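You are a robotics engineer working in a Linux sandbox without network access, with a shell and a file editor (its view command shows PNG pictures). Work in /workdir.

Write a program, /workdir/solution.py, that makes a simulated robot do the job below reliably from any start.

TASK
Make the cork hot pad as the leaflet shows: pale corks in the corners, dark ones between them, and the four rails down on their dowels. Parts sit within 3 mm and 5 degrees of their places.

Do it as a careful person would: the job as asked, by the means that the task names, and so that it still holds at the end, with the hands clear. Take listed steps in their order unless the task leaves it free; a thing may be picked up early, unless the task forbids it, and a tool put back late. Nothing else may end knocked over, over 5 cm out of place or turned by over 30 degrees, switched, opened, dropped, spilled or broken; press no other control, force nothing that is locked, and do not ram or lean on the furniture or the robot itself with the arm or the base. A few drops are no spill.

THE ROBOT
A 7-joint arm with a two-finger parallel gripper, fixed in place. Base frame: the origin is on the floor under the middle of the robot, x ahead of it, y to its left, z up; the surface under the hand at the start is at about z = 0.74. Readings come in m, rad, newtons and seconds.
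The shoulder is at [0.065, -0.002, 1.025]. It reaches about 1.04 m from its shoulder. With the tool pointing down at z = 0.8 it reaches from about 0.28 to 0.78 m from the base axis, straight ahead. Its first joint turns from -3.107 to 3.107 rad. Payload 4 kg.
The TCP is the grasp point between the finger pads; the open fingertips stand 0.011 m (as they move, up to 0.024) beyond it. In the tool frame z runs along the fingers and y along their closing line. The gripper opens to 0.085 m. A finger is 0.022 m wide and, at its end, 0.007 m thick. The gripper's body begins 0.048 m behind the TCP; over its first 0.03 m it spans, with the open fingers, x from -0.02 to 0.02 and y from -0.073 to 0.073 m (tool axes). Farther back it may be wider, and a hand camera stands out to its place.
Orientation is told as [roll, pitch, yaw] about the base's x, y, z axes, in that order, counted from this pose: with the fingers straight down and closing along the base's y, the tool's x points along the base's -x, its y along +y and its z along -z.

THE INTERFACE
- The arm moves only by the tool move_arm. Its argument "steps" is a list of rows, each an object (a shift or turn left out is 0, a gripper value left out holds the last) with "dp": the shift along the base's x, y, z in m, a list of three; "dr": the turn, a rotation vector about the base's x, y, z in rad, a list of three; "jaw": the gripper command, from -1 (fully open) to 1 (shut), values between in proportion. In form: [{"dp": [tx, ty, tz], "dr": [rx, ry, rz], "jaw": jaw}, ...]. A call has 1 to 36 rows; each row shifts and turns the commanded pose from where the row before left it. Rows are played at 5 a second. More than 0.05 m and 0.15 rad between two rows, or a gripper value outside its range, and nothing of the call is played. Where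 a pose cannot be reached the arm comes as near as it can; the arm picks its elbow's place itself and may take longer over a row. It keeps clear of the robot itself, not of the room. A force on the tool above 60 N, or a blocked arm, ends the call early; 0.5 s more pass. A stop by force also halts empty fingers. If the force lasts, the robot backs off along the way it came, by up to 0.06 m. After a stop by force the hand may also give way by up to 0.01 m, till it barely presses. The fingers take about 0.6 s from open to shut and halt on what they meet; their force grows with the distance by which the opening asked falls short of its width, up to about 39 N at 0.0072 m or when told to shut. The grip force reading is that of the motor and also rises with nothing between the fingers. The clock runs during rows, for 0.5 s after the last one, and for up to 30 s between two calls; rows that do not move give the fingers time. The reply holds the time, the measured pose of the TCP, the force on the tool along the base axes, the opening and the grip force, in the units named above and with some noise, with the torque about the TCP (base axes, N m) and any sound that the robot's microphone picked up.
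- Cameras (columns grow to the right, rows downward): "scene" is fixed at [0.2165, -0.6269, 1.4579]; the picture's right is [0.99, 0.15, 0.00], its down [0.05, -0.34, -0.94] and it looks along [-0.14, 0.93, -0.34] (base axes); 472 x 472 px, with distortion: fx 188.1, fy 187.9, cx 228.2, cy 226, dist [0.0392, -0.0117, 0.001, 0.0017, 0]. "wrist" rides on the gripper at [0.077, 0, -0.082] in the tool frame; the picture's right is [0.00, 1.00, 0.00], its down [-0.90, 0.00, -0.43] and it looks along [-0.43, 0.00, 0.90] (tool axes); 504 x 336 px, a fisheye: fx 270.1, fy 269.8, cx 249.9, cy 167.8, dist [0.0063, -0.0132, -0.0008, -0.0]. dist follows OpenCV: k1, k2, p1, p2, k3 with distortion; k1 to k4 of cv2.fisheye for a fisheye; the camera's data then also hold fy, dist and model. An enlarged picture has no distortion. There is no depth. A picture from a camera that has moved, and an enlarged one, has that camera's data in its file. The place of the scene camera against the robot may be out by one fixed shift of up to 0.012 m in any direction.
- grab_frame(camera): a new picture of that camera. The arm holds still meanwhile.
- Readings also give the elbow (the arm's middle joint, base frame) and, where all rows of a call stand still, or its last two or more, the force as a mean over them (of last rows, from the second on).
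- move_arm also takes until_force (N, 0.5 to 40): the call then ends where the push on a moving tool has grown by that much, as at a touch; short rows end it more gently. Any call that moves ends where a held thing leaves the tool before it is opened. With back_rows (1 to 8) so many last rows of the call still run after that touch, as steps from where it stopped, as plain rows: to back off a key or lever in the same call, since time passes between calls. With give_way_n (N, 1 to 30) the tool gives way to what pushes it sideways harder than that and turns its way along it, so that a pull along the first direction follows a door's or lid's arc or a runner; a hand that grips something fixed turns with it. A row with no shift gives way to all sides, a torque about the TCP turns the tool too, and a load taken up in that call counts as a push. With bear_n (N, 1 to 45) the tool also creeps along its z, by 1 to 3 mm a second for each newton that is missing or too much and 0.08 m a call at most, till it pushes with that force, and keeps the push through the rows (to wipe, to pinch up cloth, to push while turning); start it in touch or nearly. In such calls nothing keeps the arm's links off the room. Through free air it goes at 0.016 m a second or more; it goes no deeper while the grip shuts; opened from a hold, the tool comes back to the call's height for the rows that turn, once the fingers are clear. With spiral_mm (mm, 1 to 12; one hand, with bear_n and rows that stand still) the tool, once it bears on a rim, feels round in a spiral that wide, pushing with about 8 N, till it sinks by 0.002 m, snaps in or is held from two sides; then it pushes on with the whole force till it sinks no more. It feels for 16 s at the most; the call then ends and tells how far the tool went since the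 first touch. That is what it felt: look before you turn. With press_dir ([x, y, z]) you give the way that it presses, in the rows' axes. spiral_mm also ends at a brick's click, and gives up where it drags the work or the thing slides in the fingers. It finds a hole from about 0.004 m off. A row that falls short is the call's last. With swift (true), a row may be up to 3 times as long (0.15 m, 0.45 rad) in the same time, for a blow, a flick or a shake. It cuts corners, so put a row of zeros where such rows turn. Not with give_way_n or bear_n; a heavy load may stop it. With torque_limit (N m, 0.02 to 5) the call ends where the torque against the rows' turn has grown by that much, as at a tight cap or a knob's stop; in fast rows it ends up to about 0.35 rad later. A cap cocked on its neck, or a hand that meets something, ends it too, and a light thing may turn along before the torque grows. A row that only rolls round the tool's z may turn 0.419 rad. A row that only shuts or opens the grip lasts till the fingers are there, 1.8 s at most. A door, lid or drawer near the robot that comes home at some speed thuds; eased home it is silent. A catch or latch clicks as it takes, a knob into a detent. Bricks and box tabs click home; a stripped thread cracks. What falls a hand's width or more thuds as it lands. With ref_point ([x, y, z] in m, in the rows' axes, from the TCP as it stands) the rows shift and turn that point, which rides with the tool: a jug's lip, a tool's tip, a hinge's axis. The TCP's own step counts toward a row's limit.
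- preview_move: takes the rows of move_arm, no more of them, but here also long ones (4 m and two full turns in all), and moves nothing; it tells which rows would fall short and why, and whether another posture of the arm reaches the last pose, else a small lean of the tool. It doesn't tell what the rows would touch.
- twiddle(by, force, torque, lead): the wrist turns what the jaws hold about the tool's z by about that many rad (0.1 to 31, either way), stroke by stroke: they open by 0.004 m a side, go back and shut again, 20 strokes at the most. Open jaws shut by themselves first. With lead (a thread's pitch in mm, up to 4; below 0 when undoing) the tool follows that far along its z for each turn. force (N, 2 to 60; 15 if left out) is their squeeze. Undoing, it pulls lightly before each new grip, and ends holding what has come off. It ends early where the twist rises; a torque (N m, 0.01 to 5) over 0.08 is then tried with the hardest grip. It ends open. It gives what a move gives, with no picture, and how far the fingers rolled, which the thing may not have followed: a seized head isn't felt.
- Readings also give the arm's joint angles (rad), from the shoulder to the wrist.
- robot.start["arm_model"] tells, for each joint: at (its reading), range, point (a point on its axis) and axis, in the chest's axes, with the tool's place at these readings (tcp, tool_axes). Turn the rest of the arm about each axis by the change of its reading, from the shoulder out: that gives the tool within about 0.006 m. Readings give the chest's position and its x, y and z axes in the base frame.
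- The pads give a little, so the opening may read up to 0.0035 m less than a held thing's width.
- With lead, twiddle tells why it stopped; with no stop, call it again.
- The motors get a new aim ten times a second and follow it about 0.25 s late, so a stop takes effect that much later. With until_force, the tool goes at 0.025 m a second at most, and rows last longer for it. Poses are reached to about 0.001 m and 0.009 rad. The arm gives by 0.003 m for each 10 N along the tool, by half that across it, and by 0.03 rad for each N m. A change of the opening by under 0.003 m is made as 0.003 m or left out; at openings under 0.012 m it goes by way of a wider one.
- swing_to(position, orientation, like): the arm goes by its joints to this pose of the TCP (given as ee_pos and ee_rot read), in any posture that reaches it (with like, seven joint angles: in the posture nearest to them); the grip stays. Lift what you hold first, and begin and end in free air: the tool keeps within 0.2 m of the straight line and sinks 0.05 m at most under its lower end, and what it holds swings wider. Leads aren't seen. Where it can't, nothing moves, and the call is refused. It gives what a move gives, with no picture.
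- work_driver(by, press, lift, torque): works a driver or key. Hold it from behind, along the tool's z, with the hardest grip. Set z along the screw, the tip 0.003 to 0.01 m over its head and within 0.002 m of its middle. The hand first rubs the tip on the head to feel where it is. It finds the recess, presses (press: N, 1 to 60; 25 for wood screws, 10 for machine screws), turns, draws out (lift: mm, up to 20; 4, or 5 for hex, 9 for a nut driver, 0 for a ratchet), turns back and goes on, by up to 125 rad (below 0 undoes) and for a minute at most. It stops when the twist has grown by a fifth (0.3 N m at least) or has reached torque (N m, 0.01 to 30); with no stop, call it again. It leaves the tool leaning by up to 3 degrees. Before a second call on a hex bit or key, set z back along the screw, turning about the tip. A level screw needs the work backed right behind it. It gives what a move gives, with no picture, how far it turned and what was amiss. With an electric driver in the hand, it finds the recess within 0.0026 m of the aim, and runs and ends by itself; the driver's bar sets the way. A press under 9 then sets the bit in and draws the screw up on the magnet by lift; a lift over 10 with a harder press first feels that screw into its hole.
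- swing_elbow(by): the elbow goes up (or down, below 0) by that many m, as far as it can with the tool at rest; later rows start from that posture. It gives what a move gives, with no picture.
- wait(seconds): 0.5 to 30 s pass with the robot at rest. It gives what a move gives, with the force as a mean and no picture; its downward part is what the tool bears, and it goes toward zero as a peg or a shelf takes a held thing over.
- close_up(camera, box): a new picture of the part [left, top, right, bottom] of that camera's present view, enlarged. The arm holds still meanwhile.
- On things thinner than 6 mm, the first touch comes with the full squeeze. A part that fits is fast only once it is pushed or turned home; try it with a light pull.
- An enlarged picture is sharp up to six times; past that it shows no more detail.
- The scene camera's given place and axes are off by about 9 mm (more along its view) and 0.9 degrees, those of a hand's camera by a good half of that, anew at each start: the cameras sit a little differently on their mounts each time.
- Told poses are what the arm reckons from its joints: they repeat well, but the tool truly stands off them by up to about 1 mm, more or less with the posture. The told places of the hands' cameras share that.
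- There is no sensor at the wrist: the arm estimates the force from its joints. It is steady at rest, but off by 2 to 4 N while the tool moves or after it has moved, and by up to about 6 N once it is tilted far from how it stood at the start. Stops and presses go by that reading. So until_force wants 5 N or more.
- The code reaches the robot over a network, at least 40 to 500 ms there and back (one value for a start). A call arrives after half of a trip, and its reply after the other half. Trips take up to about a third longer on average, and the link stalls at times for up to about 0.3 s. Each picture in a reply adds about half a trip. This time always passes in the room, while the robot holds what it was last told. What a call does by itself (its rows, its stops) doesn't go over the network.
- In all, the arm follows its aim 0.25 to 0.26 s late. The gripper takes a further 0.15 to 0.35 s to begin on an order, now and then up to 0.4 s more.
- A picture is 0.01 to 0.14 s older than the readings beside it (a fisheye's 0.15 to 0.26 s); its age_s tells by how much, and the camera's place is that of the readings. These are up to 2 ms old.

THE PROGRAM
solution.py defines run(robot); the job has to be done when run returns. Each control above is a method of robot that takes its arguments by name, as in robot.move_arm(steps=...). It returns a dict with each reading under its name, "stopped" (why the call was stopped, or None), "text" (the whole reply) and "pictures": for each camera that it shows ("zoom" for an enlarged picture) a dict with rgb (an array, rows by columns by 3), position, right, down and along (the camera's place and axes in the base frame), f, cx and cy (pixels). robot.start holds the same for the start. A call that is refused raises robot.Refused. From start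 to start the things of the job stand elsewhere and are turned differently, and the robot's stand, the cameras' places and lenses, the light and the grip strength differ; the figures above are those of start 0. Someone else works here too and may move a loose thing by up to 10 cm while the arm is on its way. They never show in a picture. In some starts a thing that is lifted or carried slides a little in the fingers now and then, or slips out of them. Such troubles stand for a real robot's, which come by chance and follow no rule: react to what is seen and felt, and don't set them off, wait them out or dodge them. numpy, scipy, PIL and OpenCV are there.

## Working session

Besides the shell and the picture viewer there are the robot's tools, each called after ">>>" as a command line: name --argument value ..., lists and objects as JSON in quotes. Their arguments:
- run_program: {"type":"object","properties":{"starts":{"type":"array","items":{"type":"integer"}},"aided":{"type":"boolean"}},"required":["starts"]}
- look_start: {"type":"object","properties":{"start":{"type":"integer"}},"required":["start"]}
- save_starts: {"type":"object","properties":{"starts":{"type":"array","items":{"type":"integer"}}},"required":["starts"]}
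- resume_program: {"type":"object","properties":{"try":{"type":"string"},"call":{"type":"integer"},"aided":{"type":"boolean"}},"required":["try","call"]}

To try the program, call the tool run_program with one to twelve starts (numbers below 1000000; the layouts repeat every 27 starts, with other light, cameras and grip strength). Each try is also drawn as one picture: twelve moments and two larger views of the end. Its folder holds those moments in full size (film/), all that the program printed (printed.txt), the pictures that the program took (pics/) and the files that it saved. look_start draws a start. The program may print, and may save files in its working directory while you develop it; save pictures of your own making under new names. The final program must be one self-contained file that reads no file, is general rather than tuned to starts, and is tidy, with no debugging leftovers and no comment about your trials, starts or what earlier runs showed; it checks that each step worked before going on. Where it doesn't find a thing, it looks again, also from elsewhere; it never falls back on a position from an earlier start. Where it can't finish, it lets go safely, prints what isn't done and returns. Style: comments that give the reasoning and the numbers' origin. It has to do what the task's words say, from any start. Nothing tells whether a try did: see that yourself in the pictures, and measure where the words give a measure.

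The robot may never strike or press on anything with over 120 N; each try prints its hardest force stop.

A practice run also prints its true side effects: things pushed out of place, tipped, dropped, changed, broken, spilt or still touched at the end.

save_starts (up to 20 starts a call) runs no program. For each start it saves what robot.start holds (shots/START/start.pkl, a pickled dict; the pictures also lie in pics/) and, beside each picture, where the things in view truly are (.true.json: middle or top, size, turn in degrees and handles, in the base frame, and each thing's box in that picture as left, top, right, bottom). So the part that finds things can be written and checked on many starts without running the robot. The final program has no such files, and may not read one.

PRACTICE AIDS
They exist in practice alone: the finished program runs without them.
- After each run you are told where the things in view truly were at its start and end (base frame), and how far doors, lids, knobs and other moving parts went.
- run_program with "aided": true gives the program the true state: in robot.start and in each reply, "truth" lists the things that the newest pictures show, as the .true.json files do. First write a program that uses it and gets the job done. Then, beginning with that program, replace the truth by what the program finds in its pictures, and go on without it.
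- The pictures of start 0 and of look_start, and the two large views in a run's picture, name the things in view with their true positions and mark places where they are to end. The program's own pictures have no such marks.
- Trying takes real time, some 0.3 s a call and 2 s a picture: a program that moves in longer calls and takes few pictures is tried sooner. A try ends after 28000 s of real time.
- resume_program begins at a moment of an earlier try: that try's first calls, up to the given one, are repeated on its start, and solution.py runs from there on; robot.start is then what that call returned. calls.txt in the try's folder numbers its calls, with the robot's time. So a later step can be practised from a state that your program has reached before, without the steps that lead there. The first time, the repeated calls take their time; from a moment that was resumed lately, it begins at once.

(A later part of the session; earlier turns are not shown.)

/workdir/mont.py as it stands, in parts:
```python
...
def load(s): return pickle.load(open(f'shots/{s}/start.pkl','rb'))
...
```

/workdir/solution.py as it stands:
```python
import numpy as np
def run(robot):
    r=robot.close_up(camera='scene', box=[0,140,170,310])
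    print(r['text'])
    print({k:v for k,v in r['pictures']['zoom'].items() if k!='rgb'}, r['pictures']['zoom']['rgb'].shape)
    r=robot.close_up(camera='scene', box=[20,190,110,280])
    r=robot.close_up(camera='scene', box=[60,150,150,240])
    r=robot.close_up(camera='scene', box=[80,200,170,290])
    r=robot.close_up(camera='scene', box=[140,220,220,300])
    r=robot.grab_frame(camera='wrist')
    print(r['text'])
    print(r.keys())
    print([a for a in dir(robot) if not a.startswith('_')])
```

View /workdir/v/a.png

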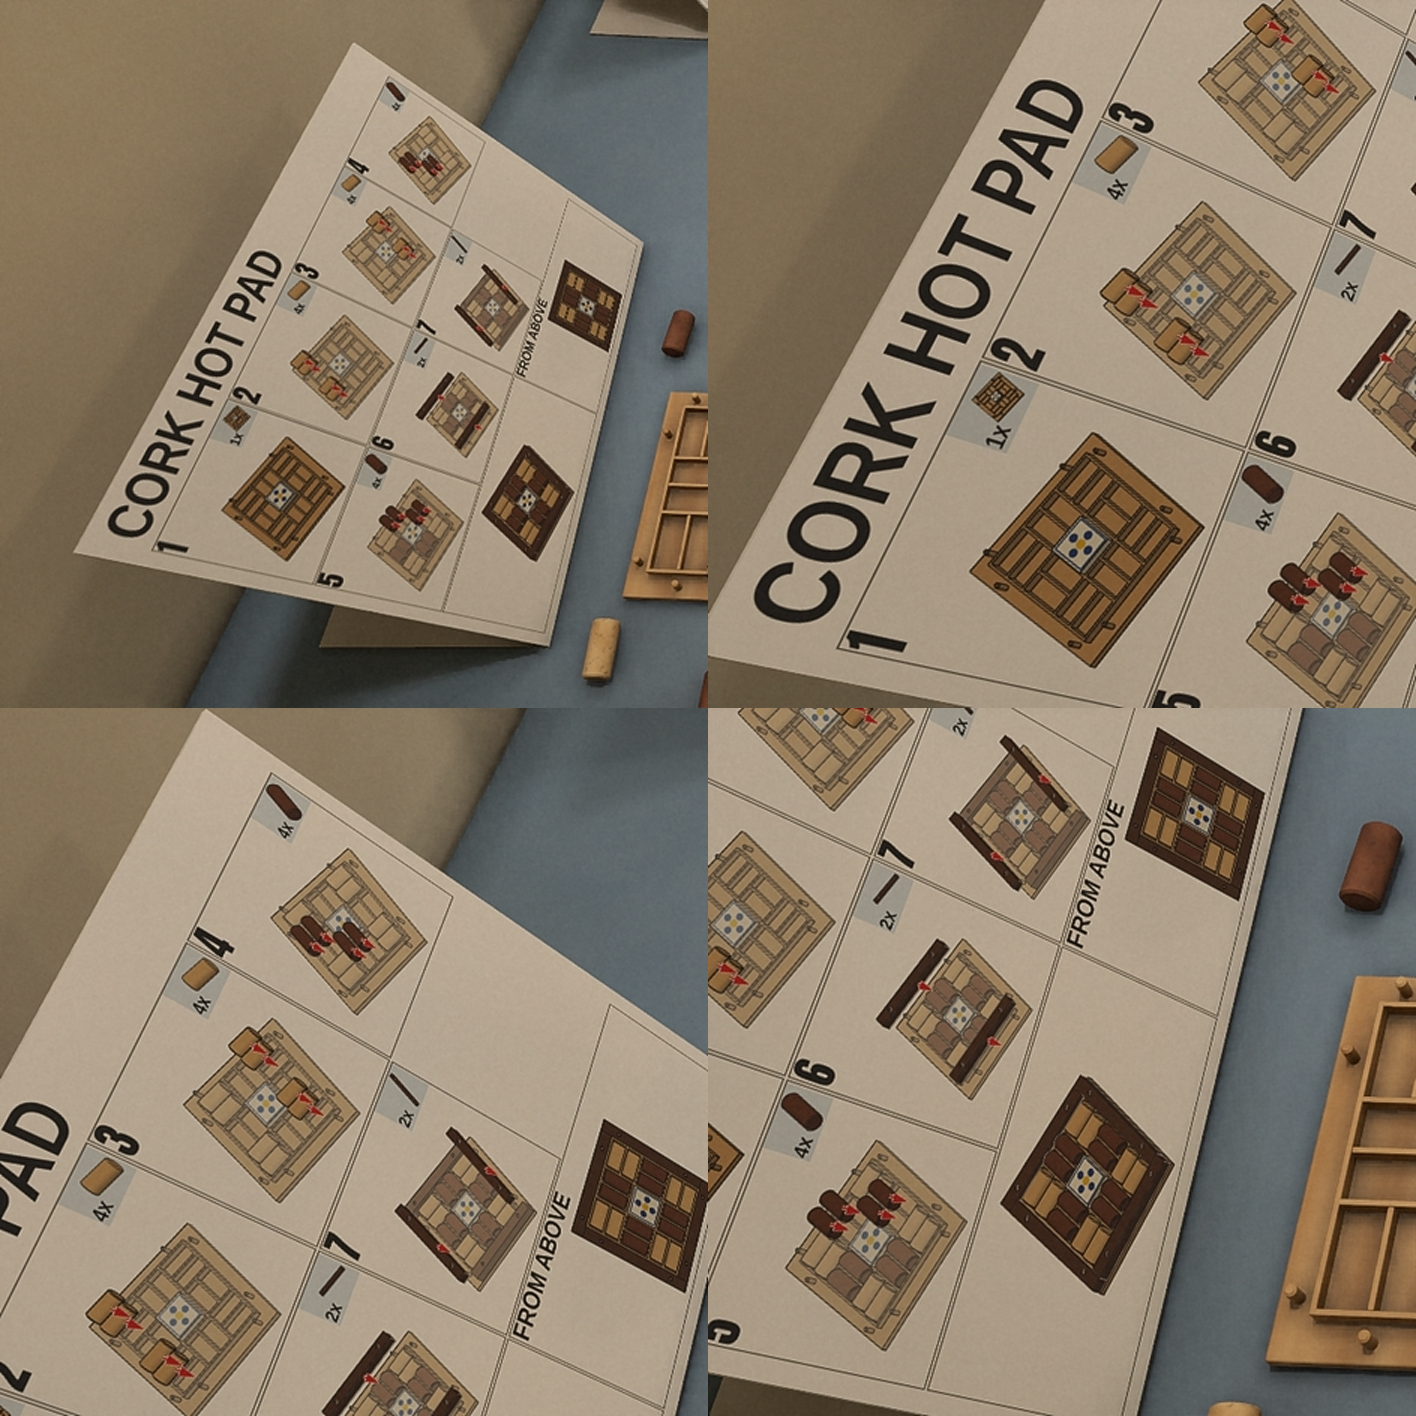

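View /workdir/runs/003_start6/film.png

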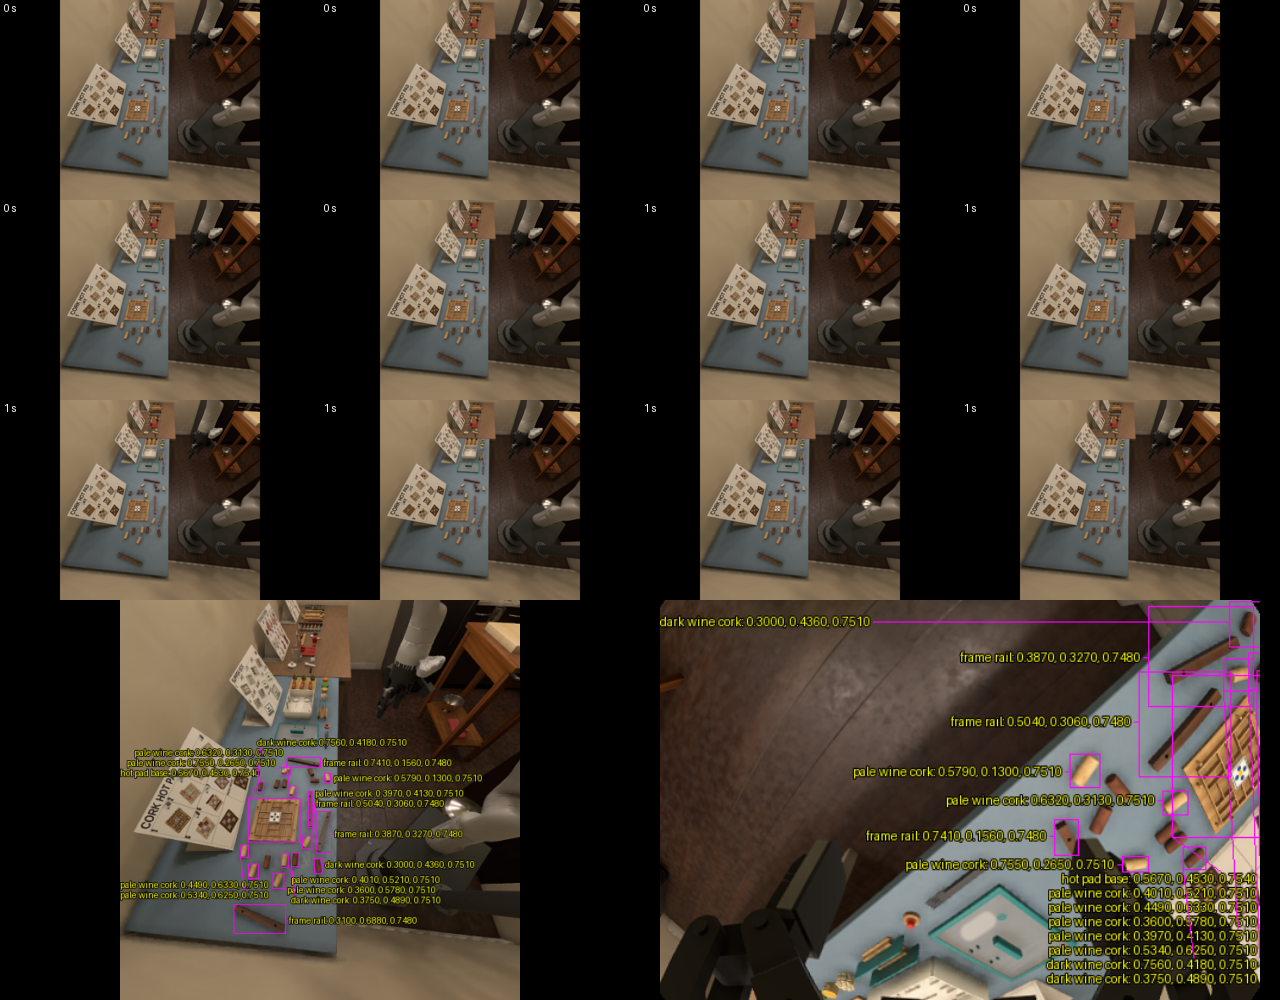

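```bash
cd /workdir; cat > lay.py <<'E'
import json,pickle,numpy as np,cv2
ims=[]
for s in range(27):
    d=pickle.load(open(f'shots/{s}/start.pkl','rb'))
    T={}
    for c in ('scene','wrist'):
        for t in json.load(open(f'shots/{s}/pics/000_{c}.true.json'))['things']:
            T[(t['name'],tuple(t['centre']))]=t
    b=[t for t in T.values() if t['name']=='hot pad base']
    r=[np.hypot(*t['centre'][:2]) for t in T.values()]
    print(s,np.round(d['ee_pos'],2),np.round(d['ee_rot'],2),len(T),b and (b[0]['centre'],b[0]['yaw'],b[0]['size']),'r %.2f %.2f'%(min(r),max(r)),'sh',d['chest position'], np.round(d['pictures']['scene']['position'],2), set(t['name'] for t in T.values())-{'hot pad base','frame rail','pale wine cork','dark wine cork'}, set(tuple(t['size']) for t in T.values() if 'cork' in t['name']),set(t['tilt'] for t in T.values()), d['pictures']['wrist']['f'])
    im=np.full((330,330,3),255,np.uint8)
    P=lambda p:(int(330-(p[1]+0.1)*330),int(330-p[0]*330))
    for t in T.values():
        a=np.radians(t['yaw']);u=np.array([np.cos(a),np.sin(a)]);v=np.array([-u[1],u[0]])
        c=np.array(t['centre'][:2]);L,W=t['size'][:2]
        col={'h':(80,160,220),'f':(0,0,0),'p':(0,200,200),'d':(0,0,160)}[t['name'][0]]
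        cv2.fillPoly(im,[np.array([P(c+i*u*L/2+j*v*W/2) for i,j in((1,1),(1,-1),(-1,-1),(-1,1))])],col)
    cv2.circle(im,P((0,0)),int(.78*330),(200,200,200));cv2.circle(im,P(d['ee_pos']),4,(255,0,0))
    cv2.putText(im,str(s),(5,20),0,.6,(0,0,0));ims.append(im)
while len(ims)%6: ims.append(ims[0]*0)
cv2.imwrite('v/a.png',np.vstack([np.hstack(ims[i:i+6]) for i in range(0,len(ims),6)]))
E
python3 lay.py
```

```text
0 [0.25 0.39 1.01] [0. 0. 0.] 16 ([0.487, 0.484, 0.754], -46.0, [0.196, 0.196, 0.028]) r 0.46 0.82 sh [-0.0003, 0.0, 1.0247] [ 0.22 -0.63  1.46] set() {(0.045, 0.021, 0.021)} {0} 270.1
1 [0.41 0.3  1.08] [0. 0. 0.] 16 ([0.448, 0.522, 0.754], -48.0, [0.196, 0.196, 0.028]) r 0.47 0.85 sh [-0.0001, -0.0001, 1.0247] [ 0.23 -0.63  1.29] set() {(0.045, 0.021, 0.021)} {0} 270.1
2 [0.45 0.1  1.06] [0. 0. 0.] 16 ([0.517, 0.451, 0.754], -42.0, [0.196, 0.196, 0.028]) r 0.46 0.81 sh [0.0002, -0.0001, 1.0248] [0.23 0.49 1.29] set() {(0.045, 0.021, 0.021)} {0} 270.1
3 [0.32 0.33 1.07] [0. 0. 0.] 16 ([0.431, 0.426, 0.754], -43.0, [0.196, 0.196, 0.028]) r 0.40 0.74 sh [-0.0, -0.0001, 1.0249] [ 0.23 -0.63  1.31] set() {(0.045, 0.021, 0.021)} {0} 270.1
4 [0.5  0.13 1.  ] [0. 0. 0.] 16 ([0.47, 0.377, 0.754], -40.0, [0.196, 0.196, 0.028]) r 0.35 0.76 sh [0.0001, 0.0001, 1.0247] [ 0.41 -0.63  1.29] set() {(0.045, 0.021, 0.021)} {0} 270.1
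5 [0.54 0.04 1.  ] [0. 0. 0.] 16 ([0.496, 0.382, 0.754], -44.0, [0.196, 0.196, 0.028]) r 0.41 0.82 sh [-0.0001, 0.0001, 1.0248] [ 0.4  -0.48  1.29] set() {(0.045, 0.021, 0.021)} {0} 270.1
6 [ 0.49 -0.05  1.08] [0. 0. 0.] 16 ([0.567, 0.453, 0.754], -43.0, [0.196, 0.196, 0.028]) r 0.51 0.86 sh [-0.0001, -0.0001, 1.0247] [0.23 0.49 1.44] set() {(0.045, 0.021, 0.021)} {0} 270.1
7 [0.45 0.1  1.03] [0. 0. 0.] 16 ([0.528, 0.463, 0.754], -43.0, [0.196, 0.196, 0.028]) r 0.46 0.82 sh [-0.0001, -0.0001, 1.025] [ 0.23 -0.48  1.3 ] set() {(0.045, 0.021, 0.021)} {0} 270.1
8 [0.43 0.3  1.01] [0. 0. 0.] 16 ([0.424, 0.439, 0.754], -37.0, [0.196, 0.196, 0.028]) r 0.41 0.80 sh [0.0001, 0.0001, 1.0246] [0.22 0.64 1.28] set() {(0.045, 0.021, 0.021)} {0} 270.1
9 [0.15 0.41 1.06] [0. 0. 0.] 16 ([0.459, 0.362, 0.754], -42.0, [0.196, 0.196, 0.028]) r 0.36 0.73 sh [0.0002, -0.0, 1.0247] [ 0.23 -0.48  1.3 ] set() {(0.045, 0.021, 0.021)} {0} 270.1
10 [0.17 0.43 1.  ] [ 0. -0.  0.] 16 ([0.494, 0.326, 0.754], -42.0, [0.196, 0.196, 0.028]) r 0.34 0.78 sh [-0.0, 0.0001, 1.025] [ 0.4  -0.48  1.45] set() {(0.045, 0.021, 0.021)} {0} 270.1
11 [0.22 0.4  1.04] [0. 0. 0.] 16 ([0.377, 0.47, 0.754], -43.0, [0.196, 0.196, 0.028]) r 0.42 0.78 sh [-0.0001, 0.0, 1.0247] [ 0.4  -0.63  1.3 ] set() {(0.045, 0.021, 0.021)} {0} 270.1
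12 [0.36 0.29 1.06] [0. 0. 0.] 16 ([0.402, 0.397, 0.754], -39.0, [0.196, 0.196, 0.028]) r 0.38 0.70 sh [0.0, 0.0, 1.0248] [ 0.4  -0.63  1.29] set() {(0.045, 0.021, 0.021)} {0} 270.1
13 [0.54 0.02 0.98] [-0. -0.  0.] 16 ([0.526, 0.364, 0.754], -50.0, [0.196, 0.196, 0.028]) r 0.44 0.79 sh [-0.0001, -0.0, 1.0249] [ 0.23 -0.63  1.3 ] set() {(0.045, 0.021, 0.021)} {0} 270.1
14 [0.17 0.43 1.04] [0. 0. 0.] 16 ([0.534, 0.345, 0.754], -48.0, [0.196, 0.196, 0.028]) r 0.43 0.76 sh [-0.0, -0.0001, 1.0248] [ 0.23 -0.48  1.29] set() {(0.045, 0.021, 0.021)} {0} 270.1
15 [ 0.53 -0.07  1.01] [ 0. -0.  0.] 16 ([0.571, 0.388, 0.754], -41.0, [0.196, 0.196, 0.028]) r 0.48 0.90 sh [-0.0001, 0.0, 1.0249] [0.4  0.49 1.28] set() {(0.045, 0.021, 0.021)} {0} 270.1
16 [ 0.46 -0.02  1.07] [0. 0. 0.] 16 ([0.488, 0.431, 0.754], -42.0, [0.196, 0.196, 0.028]) r 0.45 0.85 sh [-0.0, -0.0, 1.0248] [0.23 0.49 1.28] set() {(0.045, 0.021, 0.021)} {0} 270.1
17 [0.35 0.3  0.98] [0. 0. 0.] 16 ([0.472, 0.472, 0.754], -45.0, [0.196, 0.196, 0.028]) r 0.43 0.83 sh [-0.0001, 0.0001, 1.0248] [0.22 0.64 1.28] set() {(0.045, 0.021, 0.021)} {0} 270.1
18 [ 0.54 -0.05  1.02] [ 0. -0.  0.] 16 ([0.463, 0.438, 0.754], -40.0, [0.196, 0.196, 0.028]) r 0.41 0.79 sh [0.0002, -0.0002, 1.0246] [0.4  0.64 1.28] set() {(0.045, 0.021, 0.021)} {0} 270.1
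19 [0.12 0.4  1.06] [0. 0. 0.] 16 ([0.44, 0.359, 0.754], -45.0, [0.196, 0.196, 0.028]) r 0.36 0.74 sh [-0.0, 0.0001, 1.0249] [ 0.23 -0.63  1.3 ] set() {(0.045, 0.021, 0.021)} {0} 270.1
20 [0.42 0.18 1.09] [0. 0. 0.] 16 ([0.411, 0.397, 0.754], -38.0, [0.196, 0.196, 0.028]) r 0.34 0.75 sh [-0.0001, 0.0, 1.025] [0.23 0.64 1.44] set() {(0.045, 0.021, 0.021)} {0} 270.1
21 [0.45 0.1  1.09] [ 0. -0.  0.] 16 ([0.405, 0.411, 0.754], -34.0, [0.196, 0.196, 0.028]) r 0.37 0.73 sh [-0.0002, -0.0001, 1.0248] [0.4  0.64 1.44] set() {(0.045, 0.021, 0.021)} {0} 270.1
22 [0.47 0.13 1.03] [0. 0. 0.] 16 ([0.418, 0.363, 0.754], -41.0, [0.196, 0.196, 0.028]) r 0.35 0.70 sh [0.0003, 0.0001, 1.0249] [ 0.4  -0.48  1.3 ] set() {(0.045, 0.021, 0.021)} {0} 270.1
23 [0.18 0.42 0.99] [ 0. -0.  0.] 16 ([0.545, 0.476, 0.754], -48.0, [0.196, 0.196, 0.028]) r 0.48 0.87 sh [-0.0001, 0.0001, 1.0248] [ 0.23 -0.63  1.29] set() {(0.045, 0.021, 0.021)} {0} 270.1
24 [0.35 0.3  1.  ] [ 0. -0. -0.] 16 ([0.5, 0.422, 0.754], -46.0, [0.196, 0.196, 0.028]) r 0.45 0.82 sh [0.0001, -0.0, 1.0248] [ 0.23 -0.64  1.45] set() {(0.045, 0.021, 0.021)} {0} 270.1
25 [ 0.43 -0.04  1.08] [0. 0. 0.] 16 ([0.561, 0.392, 0.754], -46.0, [0.196, 0.196, 0.028]) r 0.46 0.82 sh [-0.0, -0.0002, 1.0248] [ 0.4  -0.63  1.29] set() {(0.045, 0.021, 0.021)} {0} 270.1
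26 [0.44 0.3  1.01] [0. 0. 0.] 16 ([0.537, 0.331, 0.754], -48.0, [0.196, 0.196, 0.028]) r 0.40 0.81 sh [-0.0001, -0.0, 1.0249] [ 0.06 -0.63  1.29] set() {(0.045, 0.021, 0.021)} {0} 270.1
```

View /workdir/v/a.png

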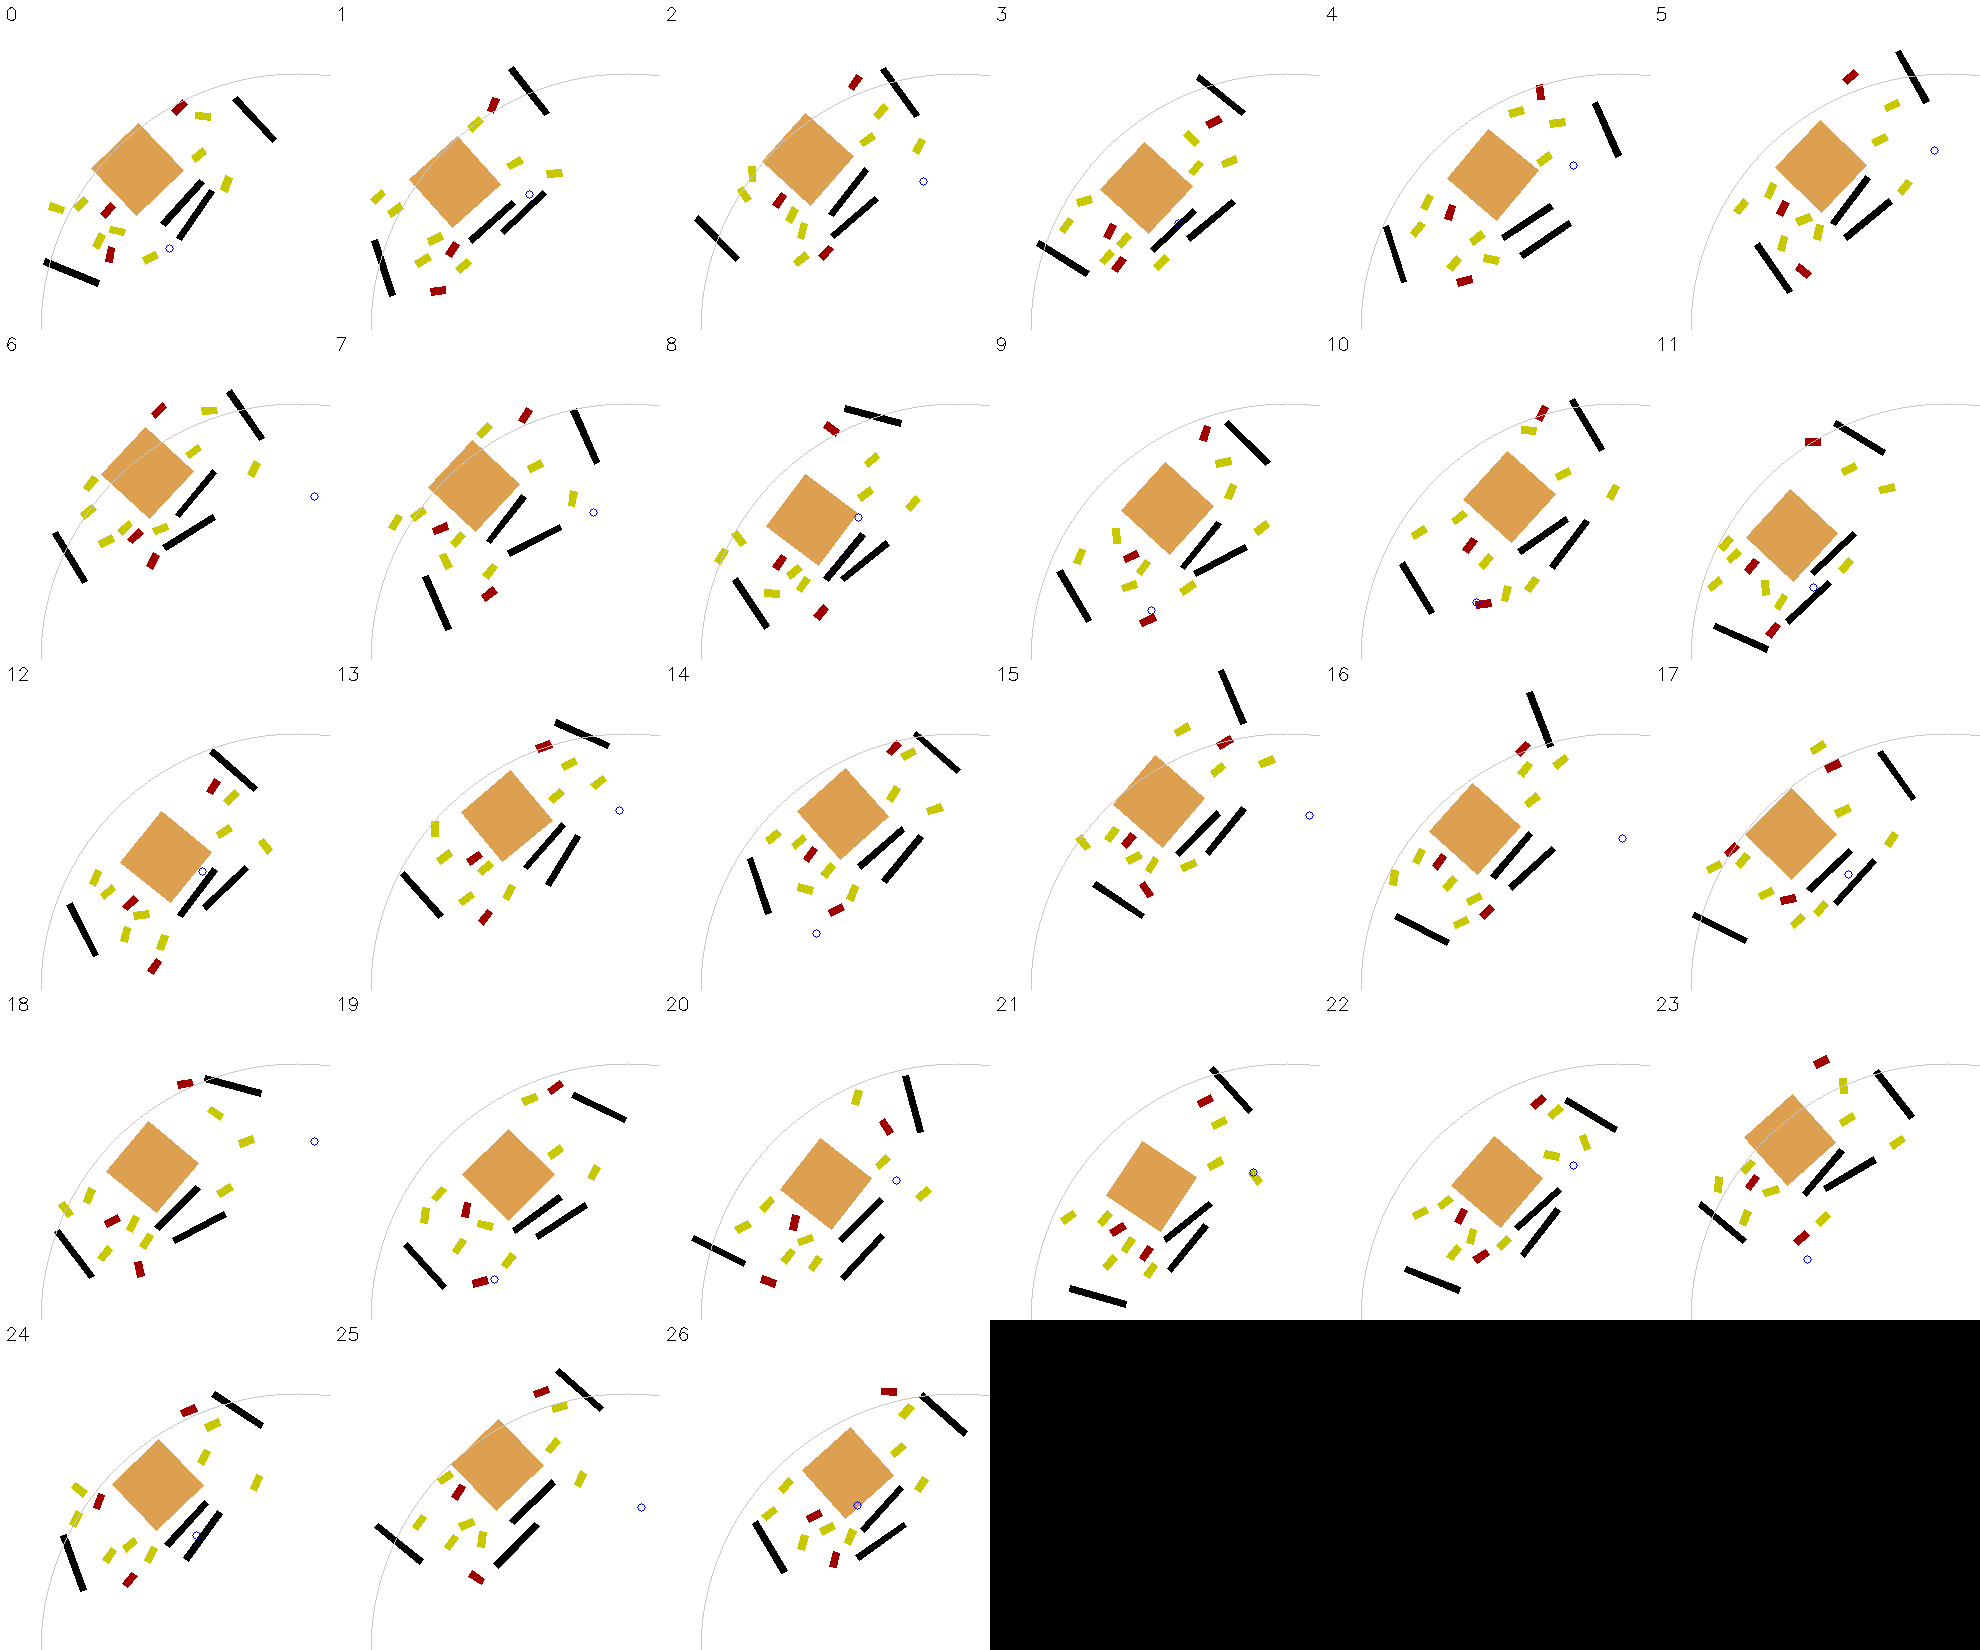

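```bash
cd /workdir; python3 -c "
import pickle,numpy as np
for s in range(27):
    d=pickle.load(open(f'shots/{s}/start.pkl','rb'))
    w=d['pictures']['wrist']
    print(s,np.round(d['ee_pos'],2),d['joint angles'],d['elbow'],w['cx'],w['cy'],w['dist'],np.round(w['position']-d['ee_pos'],4),np.round(w['along'],3))
"
```

```text
0 [0.25 0.39 1.01] [1.117, 0.326, 0.0, 1.592, 0.0, 1.223, 2.026] [0.1239, 0.119, 1.423] 249.9 167.8 [ 0.0063 -0.0132 -0.0008 -0.    ] [-0.0764  0.0001  0.0817] [ 0.43   0.    -0.903]
1 [0.41 0.3  1.08] [0.658, 0.36, -0.065, 1.316, 0.023, 1.468, 2.423] [0.1802, 0.0861, 1.419] 249.9 167.8 [ 0.0063 -0.0132 -0.0008 -0.    ] [-0.0779  0.0006  0.0815] [ 0.429 -0.001 -0.903]
2 [0.45 0.1  1.06] [-0.515, 0.429, -1.138, 1.532, 0.391, 1.431, 2.498] [0.203, -0.0909, 1.41] 249.9 167.8 [ 0.0063 -0.0132 -0.0008 -0.    ] [-0.077  -0.0006  0.0817] [ 0.429 -0.001 -0.903]
3 [0.32 0.33 1.07] [0.873, 0.269, -0.033, 1.468, 0.009, 1.405, 2.238] [0.136, 0.0821, 1.431] 249.9 167.8 [ 0.0063 -0.0132 -0.0008 -0.    ] [-0.0767  0.0002  0.0813] [ 0.431  0.001 -0.902]
4 [0.5  0.13 1.  ] [-0.248, 0.529, -0.859, 1.489, 0.405, 1.309, 2.492] [0.26, -0.058, 1.391] 249.9 167.8 [ 0.0063 -0.0132 -0.0008 -0.    ] [-0.0777  0.0001  0.0816] [ 0.43   0.001 -0.903]
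5 [0.54 0.04 1.  ] [-0.454, 0.623, -0.932, 1.41, 0.501, 1.354, 2.649] [0.2739, -0.1131, 1.3691] 249.9 167.8 [ 0.0063 -0.0132 -0.0008 -0.    ] [-0.0777 -0.0003  0.0812] [ 0.43   0.    -0.903]
6 [ 0.49 -0.05  1.08] [0.267, 0.323, 0.564, 1.412, -0.171, 1.456, -2.848] [0.194, 0.03, 1.4229] 249.9 167.8 [ 0.0063 -0.0132 -0.0008 -0.    ] [-0.0786  0.0007  0.0807] [ 0.43  -0.    -0.903]
7 [0.45 0.1  1.03] [-0.501, 0.445, -1.107, 1.606, 0.403, 1.346, 2.484] [0.2101, -0.0919, 1.407] 249.9 167.8 [ 0.0063 -0.0132 -0.0008 -0.    ] [-0.0773 -0.0005  0.0817] [ 0.428  0.002 -0.904]
8 [0.43 0.3  1.01] [0.529, 0.443, -0.223, 1.428, 0.098, 1.279, 2.381] [0.2179, 0.086, 1.4051] 249.9 167.8 [ 0.0063 -0.0132 -0.0008 -0.    ] [-0.0775 -0.0001  0.0816] [ 0.43   0.001 -0.903]
9 [0.15 0.41 1.06] [1.361, 0.271, 0.014, 1.484, -0.003, 1.388, 1.796] [0.0889, 0.109, 1.4298] 249.9 167.8 [ 0.0063 -0.0132 -0.0008 -0.    ] [-0.0761 -0.0003  0.0817] [ 0.43   0.    -0.903]
10 [0.17 0.43 1.  ] [1.286, 0.356, -0.031, 1.574, 0.014, 1.211, 1.822] [0.106, 0.139, 1.4189] 249.9 167.8 [ 0.0063 -0.0132 -0.0008 -0.    ] [-0.0775 -0.0011  0.0813] [ 0.431  0.002 -0.902]
11 [0.22 0.4  1.04] [1.192, 0.311, 0.0, 1.496, 0.0, 1.333, 1.953] [0.112, 0.117, 1.425] 249.9 167.8 [ 0.0063 -0.0132 -0.0008 -0.    ] [-0.0769  0.0001  0.0813] [ 0.43   0.003 -0.903]
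12 [0.36 0.29 1.06] [0.695, 0.26, -0.091, 1.515, 0.023, 1.368, 2.354] [0.146, 0.0652, 1.432] 249.9 167.8 [ 0.0063 -0.0132 -0.0008 -0.    ] [-0.0768 -0.0009  0.0815] [ 0.429 -0.001 -0.903]
13 [0.54 0.02 0.98] [-0.508, 0.654, -0.981, 1.435, 0.548, 1.34, 2.642] [0.2759, -0.1301, 1.3621] 249.9 167.8 [ 0.0063 -0.0132 -0.0008 -0.    ] [-0.077  -0.0006  0.0817] [ 0.432 -0.001 -0.902]
14 [0.17 0.43 1.04] [1.3, 0.33, -0.016, 1.487, 0.005, 1.325, 1.824] [0.102, 0.1299, 1.4229] 249.9 167.8 [ 0.0063 -0.0132 -0.0008 -0.    ] [-0.0763  0.0003  0.0812] [ 0.429  0.002 -0.903]
15 [ 0.53 -0.07  1.01] [0.606, 0.77, 1.48, 1.461, -0.768, 1.587, -2.316] [0.311, 0.1598, 1.3231] 249.9 167.8 [ 0.0063 -0.0132 -0.0008 -0.    ] [-0.0764  0.0002  0.0814] [ 0.431  0.002 -0.902]
16 [ 0.46 -0.02  1.07] [2.168, -0.73, 1.428, 1.569, 0.724, 1.669, 2.44] [0.2241, -0.2221, 1.343] 249.9 167.8 [ 0.0063 -0.0132 -0.0008 -0.    ] [-0.0771 -0.0007  0.0817] [ 0.43  -0.001 -0.903]
17 [0.35 0.3  0.98] [0.813, 0.318, 0.019, 1.695, -0.007, 1.131, 2.351] [0.154, 0.092, 1.4249] 249.9 167.8 [ 0.0063 -0.0132 -0.0008 -0.    ] [-0.0786  0.0007  0.0809] [ 0.429 -0.002 -0.903]
18 [ 0.54 -0.05  1.02] [0.346, 0.497, 0.75, 1.396, -0.339, 1.377, -2.735] [0.2551, 0.063, 1.3921] 249.9 167.8 [ 0.0063 -0.0132 -0.0008 -0.    ] [-0.0775 -0.0001  0.0814] [ 0.431 -0.003 -0.902]
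19 [0.12 0.4  1.06] [1.36, 0.239, -0.072, 1.543, 0.017, 1.361, 1.709] [0.086, 0.096, 1.4339] 249.9 167.8 [ 0.0063 -0.0132 -0.0008 -0.    ] [-0.0762 -0.0004  0.0814] [ 0.431  0.002 -0.902]
20 [0.42 0.18 1.09] [0.054, 0.269, -0.548, 1.456, 0.14, 1.456, 2.539] [0.1689, -0.0001, 1.431] 249.9 167.8 [ 0.0063 -0.0132 -0.0008 -0.    ] [-0.0764  0.0004  0.0814] [ 0.429 -0.001 -0.903]
21 [0.45 0.1  1.09] [-0.475, 0.382, -1.073, 1.454, 0.333, 1.501, 2.552] [0.191, -0.077, 1.417] 249.9 167.8 [ 0.0063 -0.0132 -0.0008 -0.    ] [-0.077   0.0004  0.0816] [ 0.43   0.    -0.903]
22 [0.47 0.13 1.03] [-0.284, 0.438, -0.892, 1.51, 0.344, 1.36, 2.508] [0.2249, -0.0559, 1.408] 249.9 167.8 [ 0.0063 -0.0132 -0.0008 -0.    ] [-0.0771 -0.0007  0.0816] [ 0.43  -0.001 -0.903]
23 [0.18 0.42 0.99] [1.264, 0.361, -0.031, 1.6, 0.014, 1.178, 1.841] [0.1099, 0.14, 1.4179] 249.9 167.8 [ 0.0063 -0.0132 -0.0008 -0.    ] [-0.0774  0.0003  0.081 ] [ 0.431  0.002 -0.902]
24 [0.35 0.3  1.  ] [0.785, 0.297, -0.033, 1.642, 0.01, 1.201, 2.318] [0.1498, 0.083, 1.4269] 249.9 167.8 [ 0.0063 -0.0132 -0.0008 -0.    ] [-0.0754  0.0005  0.0784] [ 0.431 -0.    -0.902]
25 [ 0.43 -0.04  1.08] [-2.339, -0.698, -1.328, 1.552, -0.686, 1.74, -2.197] [0.2439, 0.2051, 1.343] 249.9 167.8 [ 0.0063 -0.0132 -0.0008 -0.    ] [-0.077  -0.0007  0.0814] [ 0.429 -0.    -0.903]
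26 [0.44 0.3  1.01] [0.531, 0.461, -0.222, 1.405, 0.103, 1.286, 2.384] [0.2228, 0.0891, 1.402] 249.9 167.8 [ 0.0063 -0.0132 -0.0008 -0.    ] [-0.0771 -0.0009  0.0814] [ 0.43   0.001 -0.903]
```

```bash
cd /workdir; cat > lib0.py <<'E'
import numpy as np, pickle, cv2
from scipy.spatial.transform import Rotation as Ro
R0=np.diag([-1.,1.,-1.])
def rot(r): return Ro.from_euler('xyz',r).as_matrix()@R0
def eul(R): return Ro.from_matrix(R@R0).as_euler('xyz')
def rv(v): return Ro.from_rotvec(v).as_matrix()
def Rz(a): return rv([0,0,a])
class Arm:
    def __init__(s,robot):
        s.r=robot; s.last=robot.start; s.log=[]
        m=robot.start['arm_model']; s.m=m
        s.chest=np.array(robot.start['chest position'])
        s.upd(robot.start)
    def upd(s,r):
        s.last=r; s.p=np.array(r['ee_pos']); s.R=rot(r['ee_rot']); s.q=np.array(r['joint angles'])
    def fk(s,q):
        m=s.m; R=np.eye(3); t=np.zeros(3)
        for i in range(7):
            A=rv(np.array(m['axis'][i])/np.linalg.norm(m['axis'][i])*(q[i]-m['at'][i])); p=np.array(m['point'][i])
            t=t+R@(p-A@p); R=R@A
        return R@np.array(m['tcp'])+t+s.chest, R@np.array(m['tool_axes']).T
    def like(s,p,R):
        from scipy.optimize import least_squares
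        az=np.arctan2(p[1],p[0]-0.06); yaw=eul(R)[2]
        j7=(np.pi-az+yaw+np.pi)%(2*np.pi)-np.pi
        q0=np.array([az,0.7,0,1.2,0,1.2,j7])
        def f(q):
            a,B=s.fk(q)
            return np.r_[a-p,0.3*Ro.from_matrix(B@R.T).as_rotvec(),0.01*q[2]]
        r=least_squares(f,q0); return r.x
    def swing(s,p,R):
        q=s.like(np.array(p),R)
        r=s.r.swing_to(position=list(map(float,p)),orientation=list(map(float,eul(R))),like=list(map(float,q)))
        s.upd(r); print('swing',np.round(q,2),s.q,np.round(s.p-p,4),r['stopped'],r['time_s']); return r
    def go(s,p,R=None,jaw=None,step=0.04,extra=0,**kw):
        R=s.R if R is None else R
        dp=np.array(p)-s.p; dr=Ro.from_matrix(R@s.R.T).as_rotvec()
        n=int(max(1,np.ceil(np.linalg.norm(dp)/step),np.ceil(np.linalg.norm(dr)/0.14)))
        rows=[dict(dp=list(map(float,dp/n)),dr=list(map(float,dr/n))) for i in range(n)]+[dict(dp=[0,0,0]) for i in range(extra)]
        if jaw is not None: rows[0]['jaw']=float(jaw)
        r=s.r.move_arm(steps=rows,**kw); s.upd(r)
        print('go',np.round(p,4),'err mm',np.round((s.p-p)*1e3,1),'deg',np.round(np.degrees(Ro.from_matrix(R@s.R.T).as_rotvec()),2),r['stopped'],r['time_s'],r['ft_force'],r['opening'],r['finger_force'],list(r.get('pictures',{})))
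        return r
    def shot(s,box=None,cam='wrist'):
        r=s.r.grab_frame(camera=cam) if box is None else s.r.close_up(camera=cam,box=box)
        pic=list(r['pictures'].values())[0]
        s.log.append(dict(pic=pic,p=s.p.copy(),R=s.R.copy(),q=s.q.copy(),box=box,truth=r.get('truth'),opening=s.last['opening']))
        return pic
    def save(s): pickle.dump(s.log,open('log.pkl','wb'))
def truth(robot,name):
    T=robot.start['truth']
    T=T['things'] if isinstance(T,dict) else T
    return [t for t in T if t['name']==name]
E
cat > x1.py <<'E'
def run(robot):
    A=Arm(robot)
    b=truth(robot,'hot pad base')[0]
    c=np.array(b['centre']); by=np.radians(b['yaw'])
    def view(target,yaw,dist,lean=0):
        R=Rz(yaw)@rv([0,lean,0])@R0
        along=R@np.array([-0.43,0,0.903])
        return target-along*dist-R@np.array([0.077,0,-0.082]),R
    first=True
    for k,(dy,dist,lean) in enumerate([(0,0.25,0.0),(-90,0.25,0),(-90,0.2,0.44),(-180,0.25,0)]):
        p,R=view(c,by+np.radians(dy),dist,lean)
        if first: print(A.swing(p,R)['text']); first=False
        else: print(A.go(p,R,extra=2)['text'])
        A.shot()
        pic=A.shot([102,68,402,268]); print({k:v for k,v in pic.items() if k!='rgb'},pic['rgb'].shape)
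        A.shot([150,100,250,167]); A.shot([250,100,350,167])
    # leaflet
    p,R=view(c+Rz(by)@np.array([0,0.22,0.15]),by+np.radians(80),0.35,-0.5)
    A.go(A.p+[0,0,0.1])
    A.swing(p,R); A.shot(); A.shot([102,40,402,240])
    A.save()
E
cat lib0.py x1.py > solution.py
```

```text
(no output)
```

>>> run_program --starts '[3]' --aided true

```text
start 3: the program ran to its end; ended at 28 s after 24 calls; force stops 0; side effects: none; picture: runs/005_start3/film.png
truly, at the start (base frame, m): hot pad base middle [0.431, 0.426, 0.754], turned -43.0 degrees; frame rail middle [0.302, 0.344, 0.748], turned -46.0 degrees; frame rail middle [0.333, 0.23, 0.748], turned -50.0 degrees; frame rail middle [0.217, 0.679, 0.748], turned -122.0 degrees; frame rail middle [0.712, 0.201, 0.748], turned 51.0 degrees; pale wine cork middle [0.58, 0.289, 0.751], turned -136.0 degrees; pale wine cork middle [0.272, 0.494, 0.751], turned -42.0 degrees; pale wine cork middle [0.318, 0.668, 0.751], turned -36.0 degrees; pale wine cork middle [0.51, 0.174, 0.751], turned 112.0 degrees; pale wine cork middle [0.221, 0.546, 0.751], turned -43.0 degrees; pale wine cork middle [0.205, 0.38, 0.751], turned -46.0 degrees; pale wine cork middle [0.391, 0.613, 0.751], turned -75.0 degrees; pale wine cork middle [0.491, 0.275, 0.751], turned -43.0 degrees; dark wine cork middle [0.631, 0.221, 0.751], turned -61.0 degrees; dark wine cork middle [0.299, 0.536, 0.751], turned -29.0 degrees; dark wine cork middle [0.198, 0.509, 0.751], turned -38.0 degrees
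truly, at the end (base frame, m): hot pad base middle [0.431, 0.426, 0.754], turned -43.0 degrees; frame rail middle [0.302, 0.344, 0.748], turned -46.0 degrees; frame rail middle [0.333, 0.23, 0.748], turned -50.0 degrees; frame rail middle [0.217, 0.679, 0.748], turned -122.0 degrees; frame rail middle [0.712, 0.201, 0.748], turned 51.0 degrees; pale wine cork middle [0.58, 0.289, 0.751], turned -136.0 degrees; pale wine cork middle [0.272, 0.494, 0.751], turned -42.0 degrees; pale wine cork middle [0.318, 0.668, 0.751], turned -36.0 degrees; pale wine cork middle [0.51, 0.174, 0.751], turned 112.0 degrees; pale wine cork middle [0.221, 0.546, 0.751], turned -43.0 degrees; pale wine cork middle [0.205, 0.38, 0.751], turned -46.0 degrees; pale wine cork middle [0.391, 0.613, 0.751], turned -75.0 degrees; pale wine cork middle [0.491, 0.275, 0.751], turned -43.0 degrees; dark wine cork middle [0.631, 0.221, 0.751], turned -61.0 degrees; dark wine cork middle [0.299, 0.536, 0.751], turned -29.0 degrees; dark wine cork middle [0.198, 0.509, 0.751], turned -38.0 degrees
rce: [-2.45, -0.1, -0.54]
wrist_torque: [0.2, -0.32, -0.02]
opening: 0.0851
finger_force: 0.0
joint angles: [1.033, 0.819, 0.391, 1.136, -0.302, 1.246, 0.162]
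elbow: [0.2231, 0.262, 1.311]
joints allow a turn about the tool's z of: [3.665, -3.491]
chest position: [-0.0, -0.0001, 1.0249]
chest axes: [[1.0, 0.0, 0.0], [0.0, 1.0, 0.0], [0.0, 0.0, 1.0]]
{'position': array([0.5052, 0.5052, 0.9788]), 'right': array([ 0.7322, -0.681 , -0.0042]), 'down': array([-0.6122, -0.6609,  0.4342]), 'along': array([-0.2984, -0.3154, -0.9008]), 'f': 384.2, 'cx': 247.4, 'cy': 251.4, 'age_s': 0.244} (504, 504, 3)
go [0.4079 0.4012 0.847 ] err mm [ 0.4 -0.3  1.1] deg [0.14 0.15 0.48] None 9.4 [-2.5, -2.2, 1.1] 0.0851 0.1 []
time_s: 9.4
ee_pos: [0.4083, 0.4009, 0.8481]
ee_rot: [0.004, 0.44, -2.328]
ft_force: [-2.5, -2.2, 1.1]
mean force: [-2.57, -1.86, 0.75]
wrist_torque: [0.24, -0.04, 0.09]
opening: 0.0851
finger_force: 0.1
joint angles: [1.147, 0.562, 0.387, 1.993, -0.812, 0.25, 0.71]
elbow: [0.1591, 0.2038, 1.3798]
joints allow a turn about the tool's z of: [4.189, -4.189]
chest position: [-0.0, -0.0001, 1.0249]
chest axes: [[1.0, 0.0, 0.0], [0.0, 1.0, 0.0], [0.0, 0.0, 1.0]]
{'position': array([0.4328, 0.4267, 0.9543]), 'right': array([ 0.727 , -0.6867,  0.0038]), 'down': array([-0.6867, -0.727 ,  0.005 ]), 'along': array([-6.0e-04, -6.2e-03, -1.0e+00]), 'f': 384.2, 'cx': 247.4, 'cy': 251.4, 'age_s': 0.245} (504, 504, 3)
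go [0.4533 0.4052 0.8978] err mm [ 0.4  0.6 -1.7] deg [-0.21  0.19 -0.28] None 13.2 [-1.5, -0.2, -1.0] 0.0851 0.1 []
time_s: 13.2
ee_pos: [0.4537, 0.4058, 0.8961]
ee_rot: [-0.005, 0.0, 2.396]
ft_force: [-1.5, -0.2, -1.0]
mean force: [-1.78, -0.35, -0.54]
wrist_torque: [0.12, -0.1, 0.05]
opening: 0.0851
finger_force: 0.1
joint angles: [1.306, 0.918, 1.075, 1.311, -0.799, 1.354, -0.997]
elbow: [0.157, 0.3241, 1.2761]
joints allow a turn about the tool's z of: [2.269, -5.236]
chest position: [-0.0, -0.0001, 1.0249]
chest axes: [[1.0, 0.0, 0.0], [0.0, 1.0, 0.0], [0.0, 0.0, 1.0]]
{'position': array([0.5105, 0.3535, 0.9775]), 'right': array([-0.6776, -0.7353, -0.0063]), 'down': array([-0.6658,  0.6099,  0.4298]), 'along': array([-0.3122,  0.2954, -0.903 ]), 'f': 384.2, 'cx': 247.4, 'cy': 251.4, 'age_s': 0.243} (504, 504, 3)
go [0.4537 0.4058 0.9961] err mm [ 0.8  0.4 -0.5] deg [0. 0. 0.] None 15.7 [-2.1, -1.0, -0.2] 0.0851 0.0 []
swing [ 0.98  0.4  -0.    1.39  0.2   0.89  2.72] [ 0.942  0.401 -0.056  1.379  0.236  0.902  2.691] [-0.0001 -0.0006  0.0005] None 28.1
```

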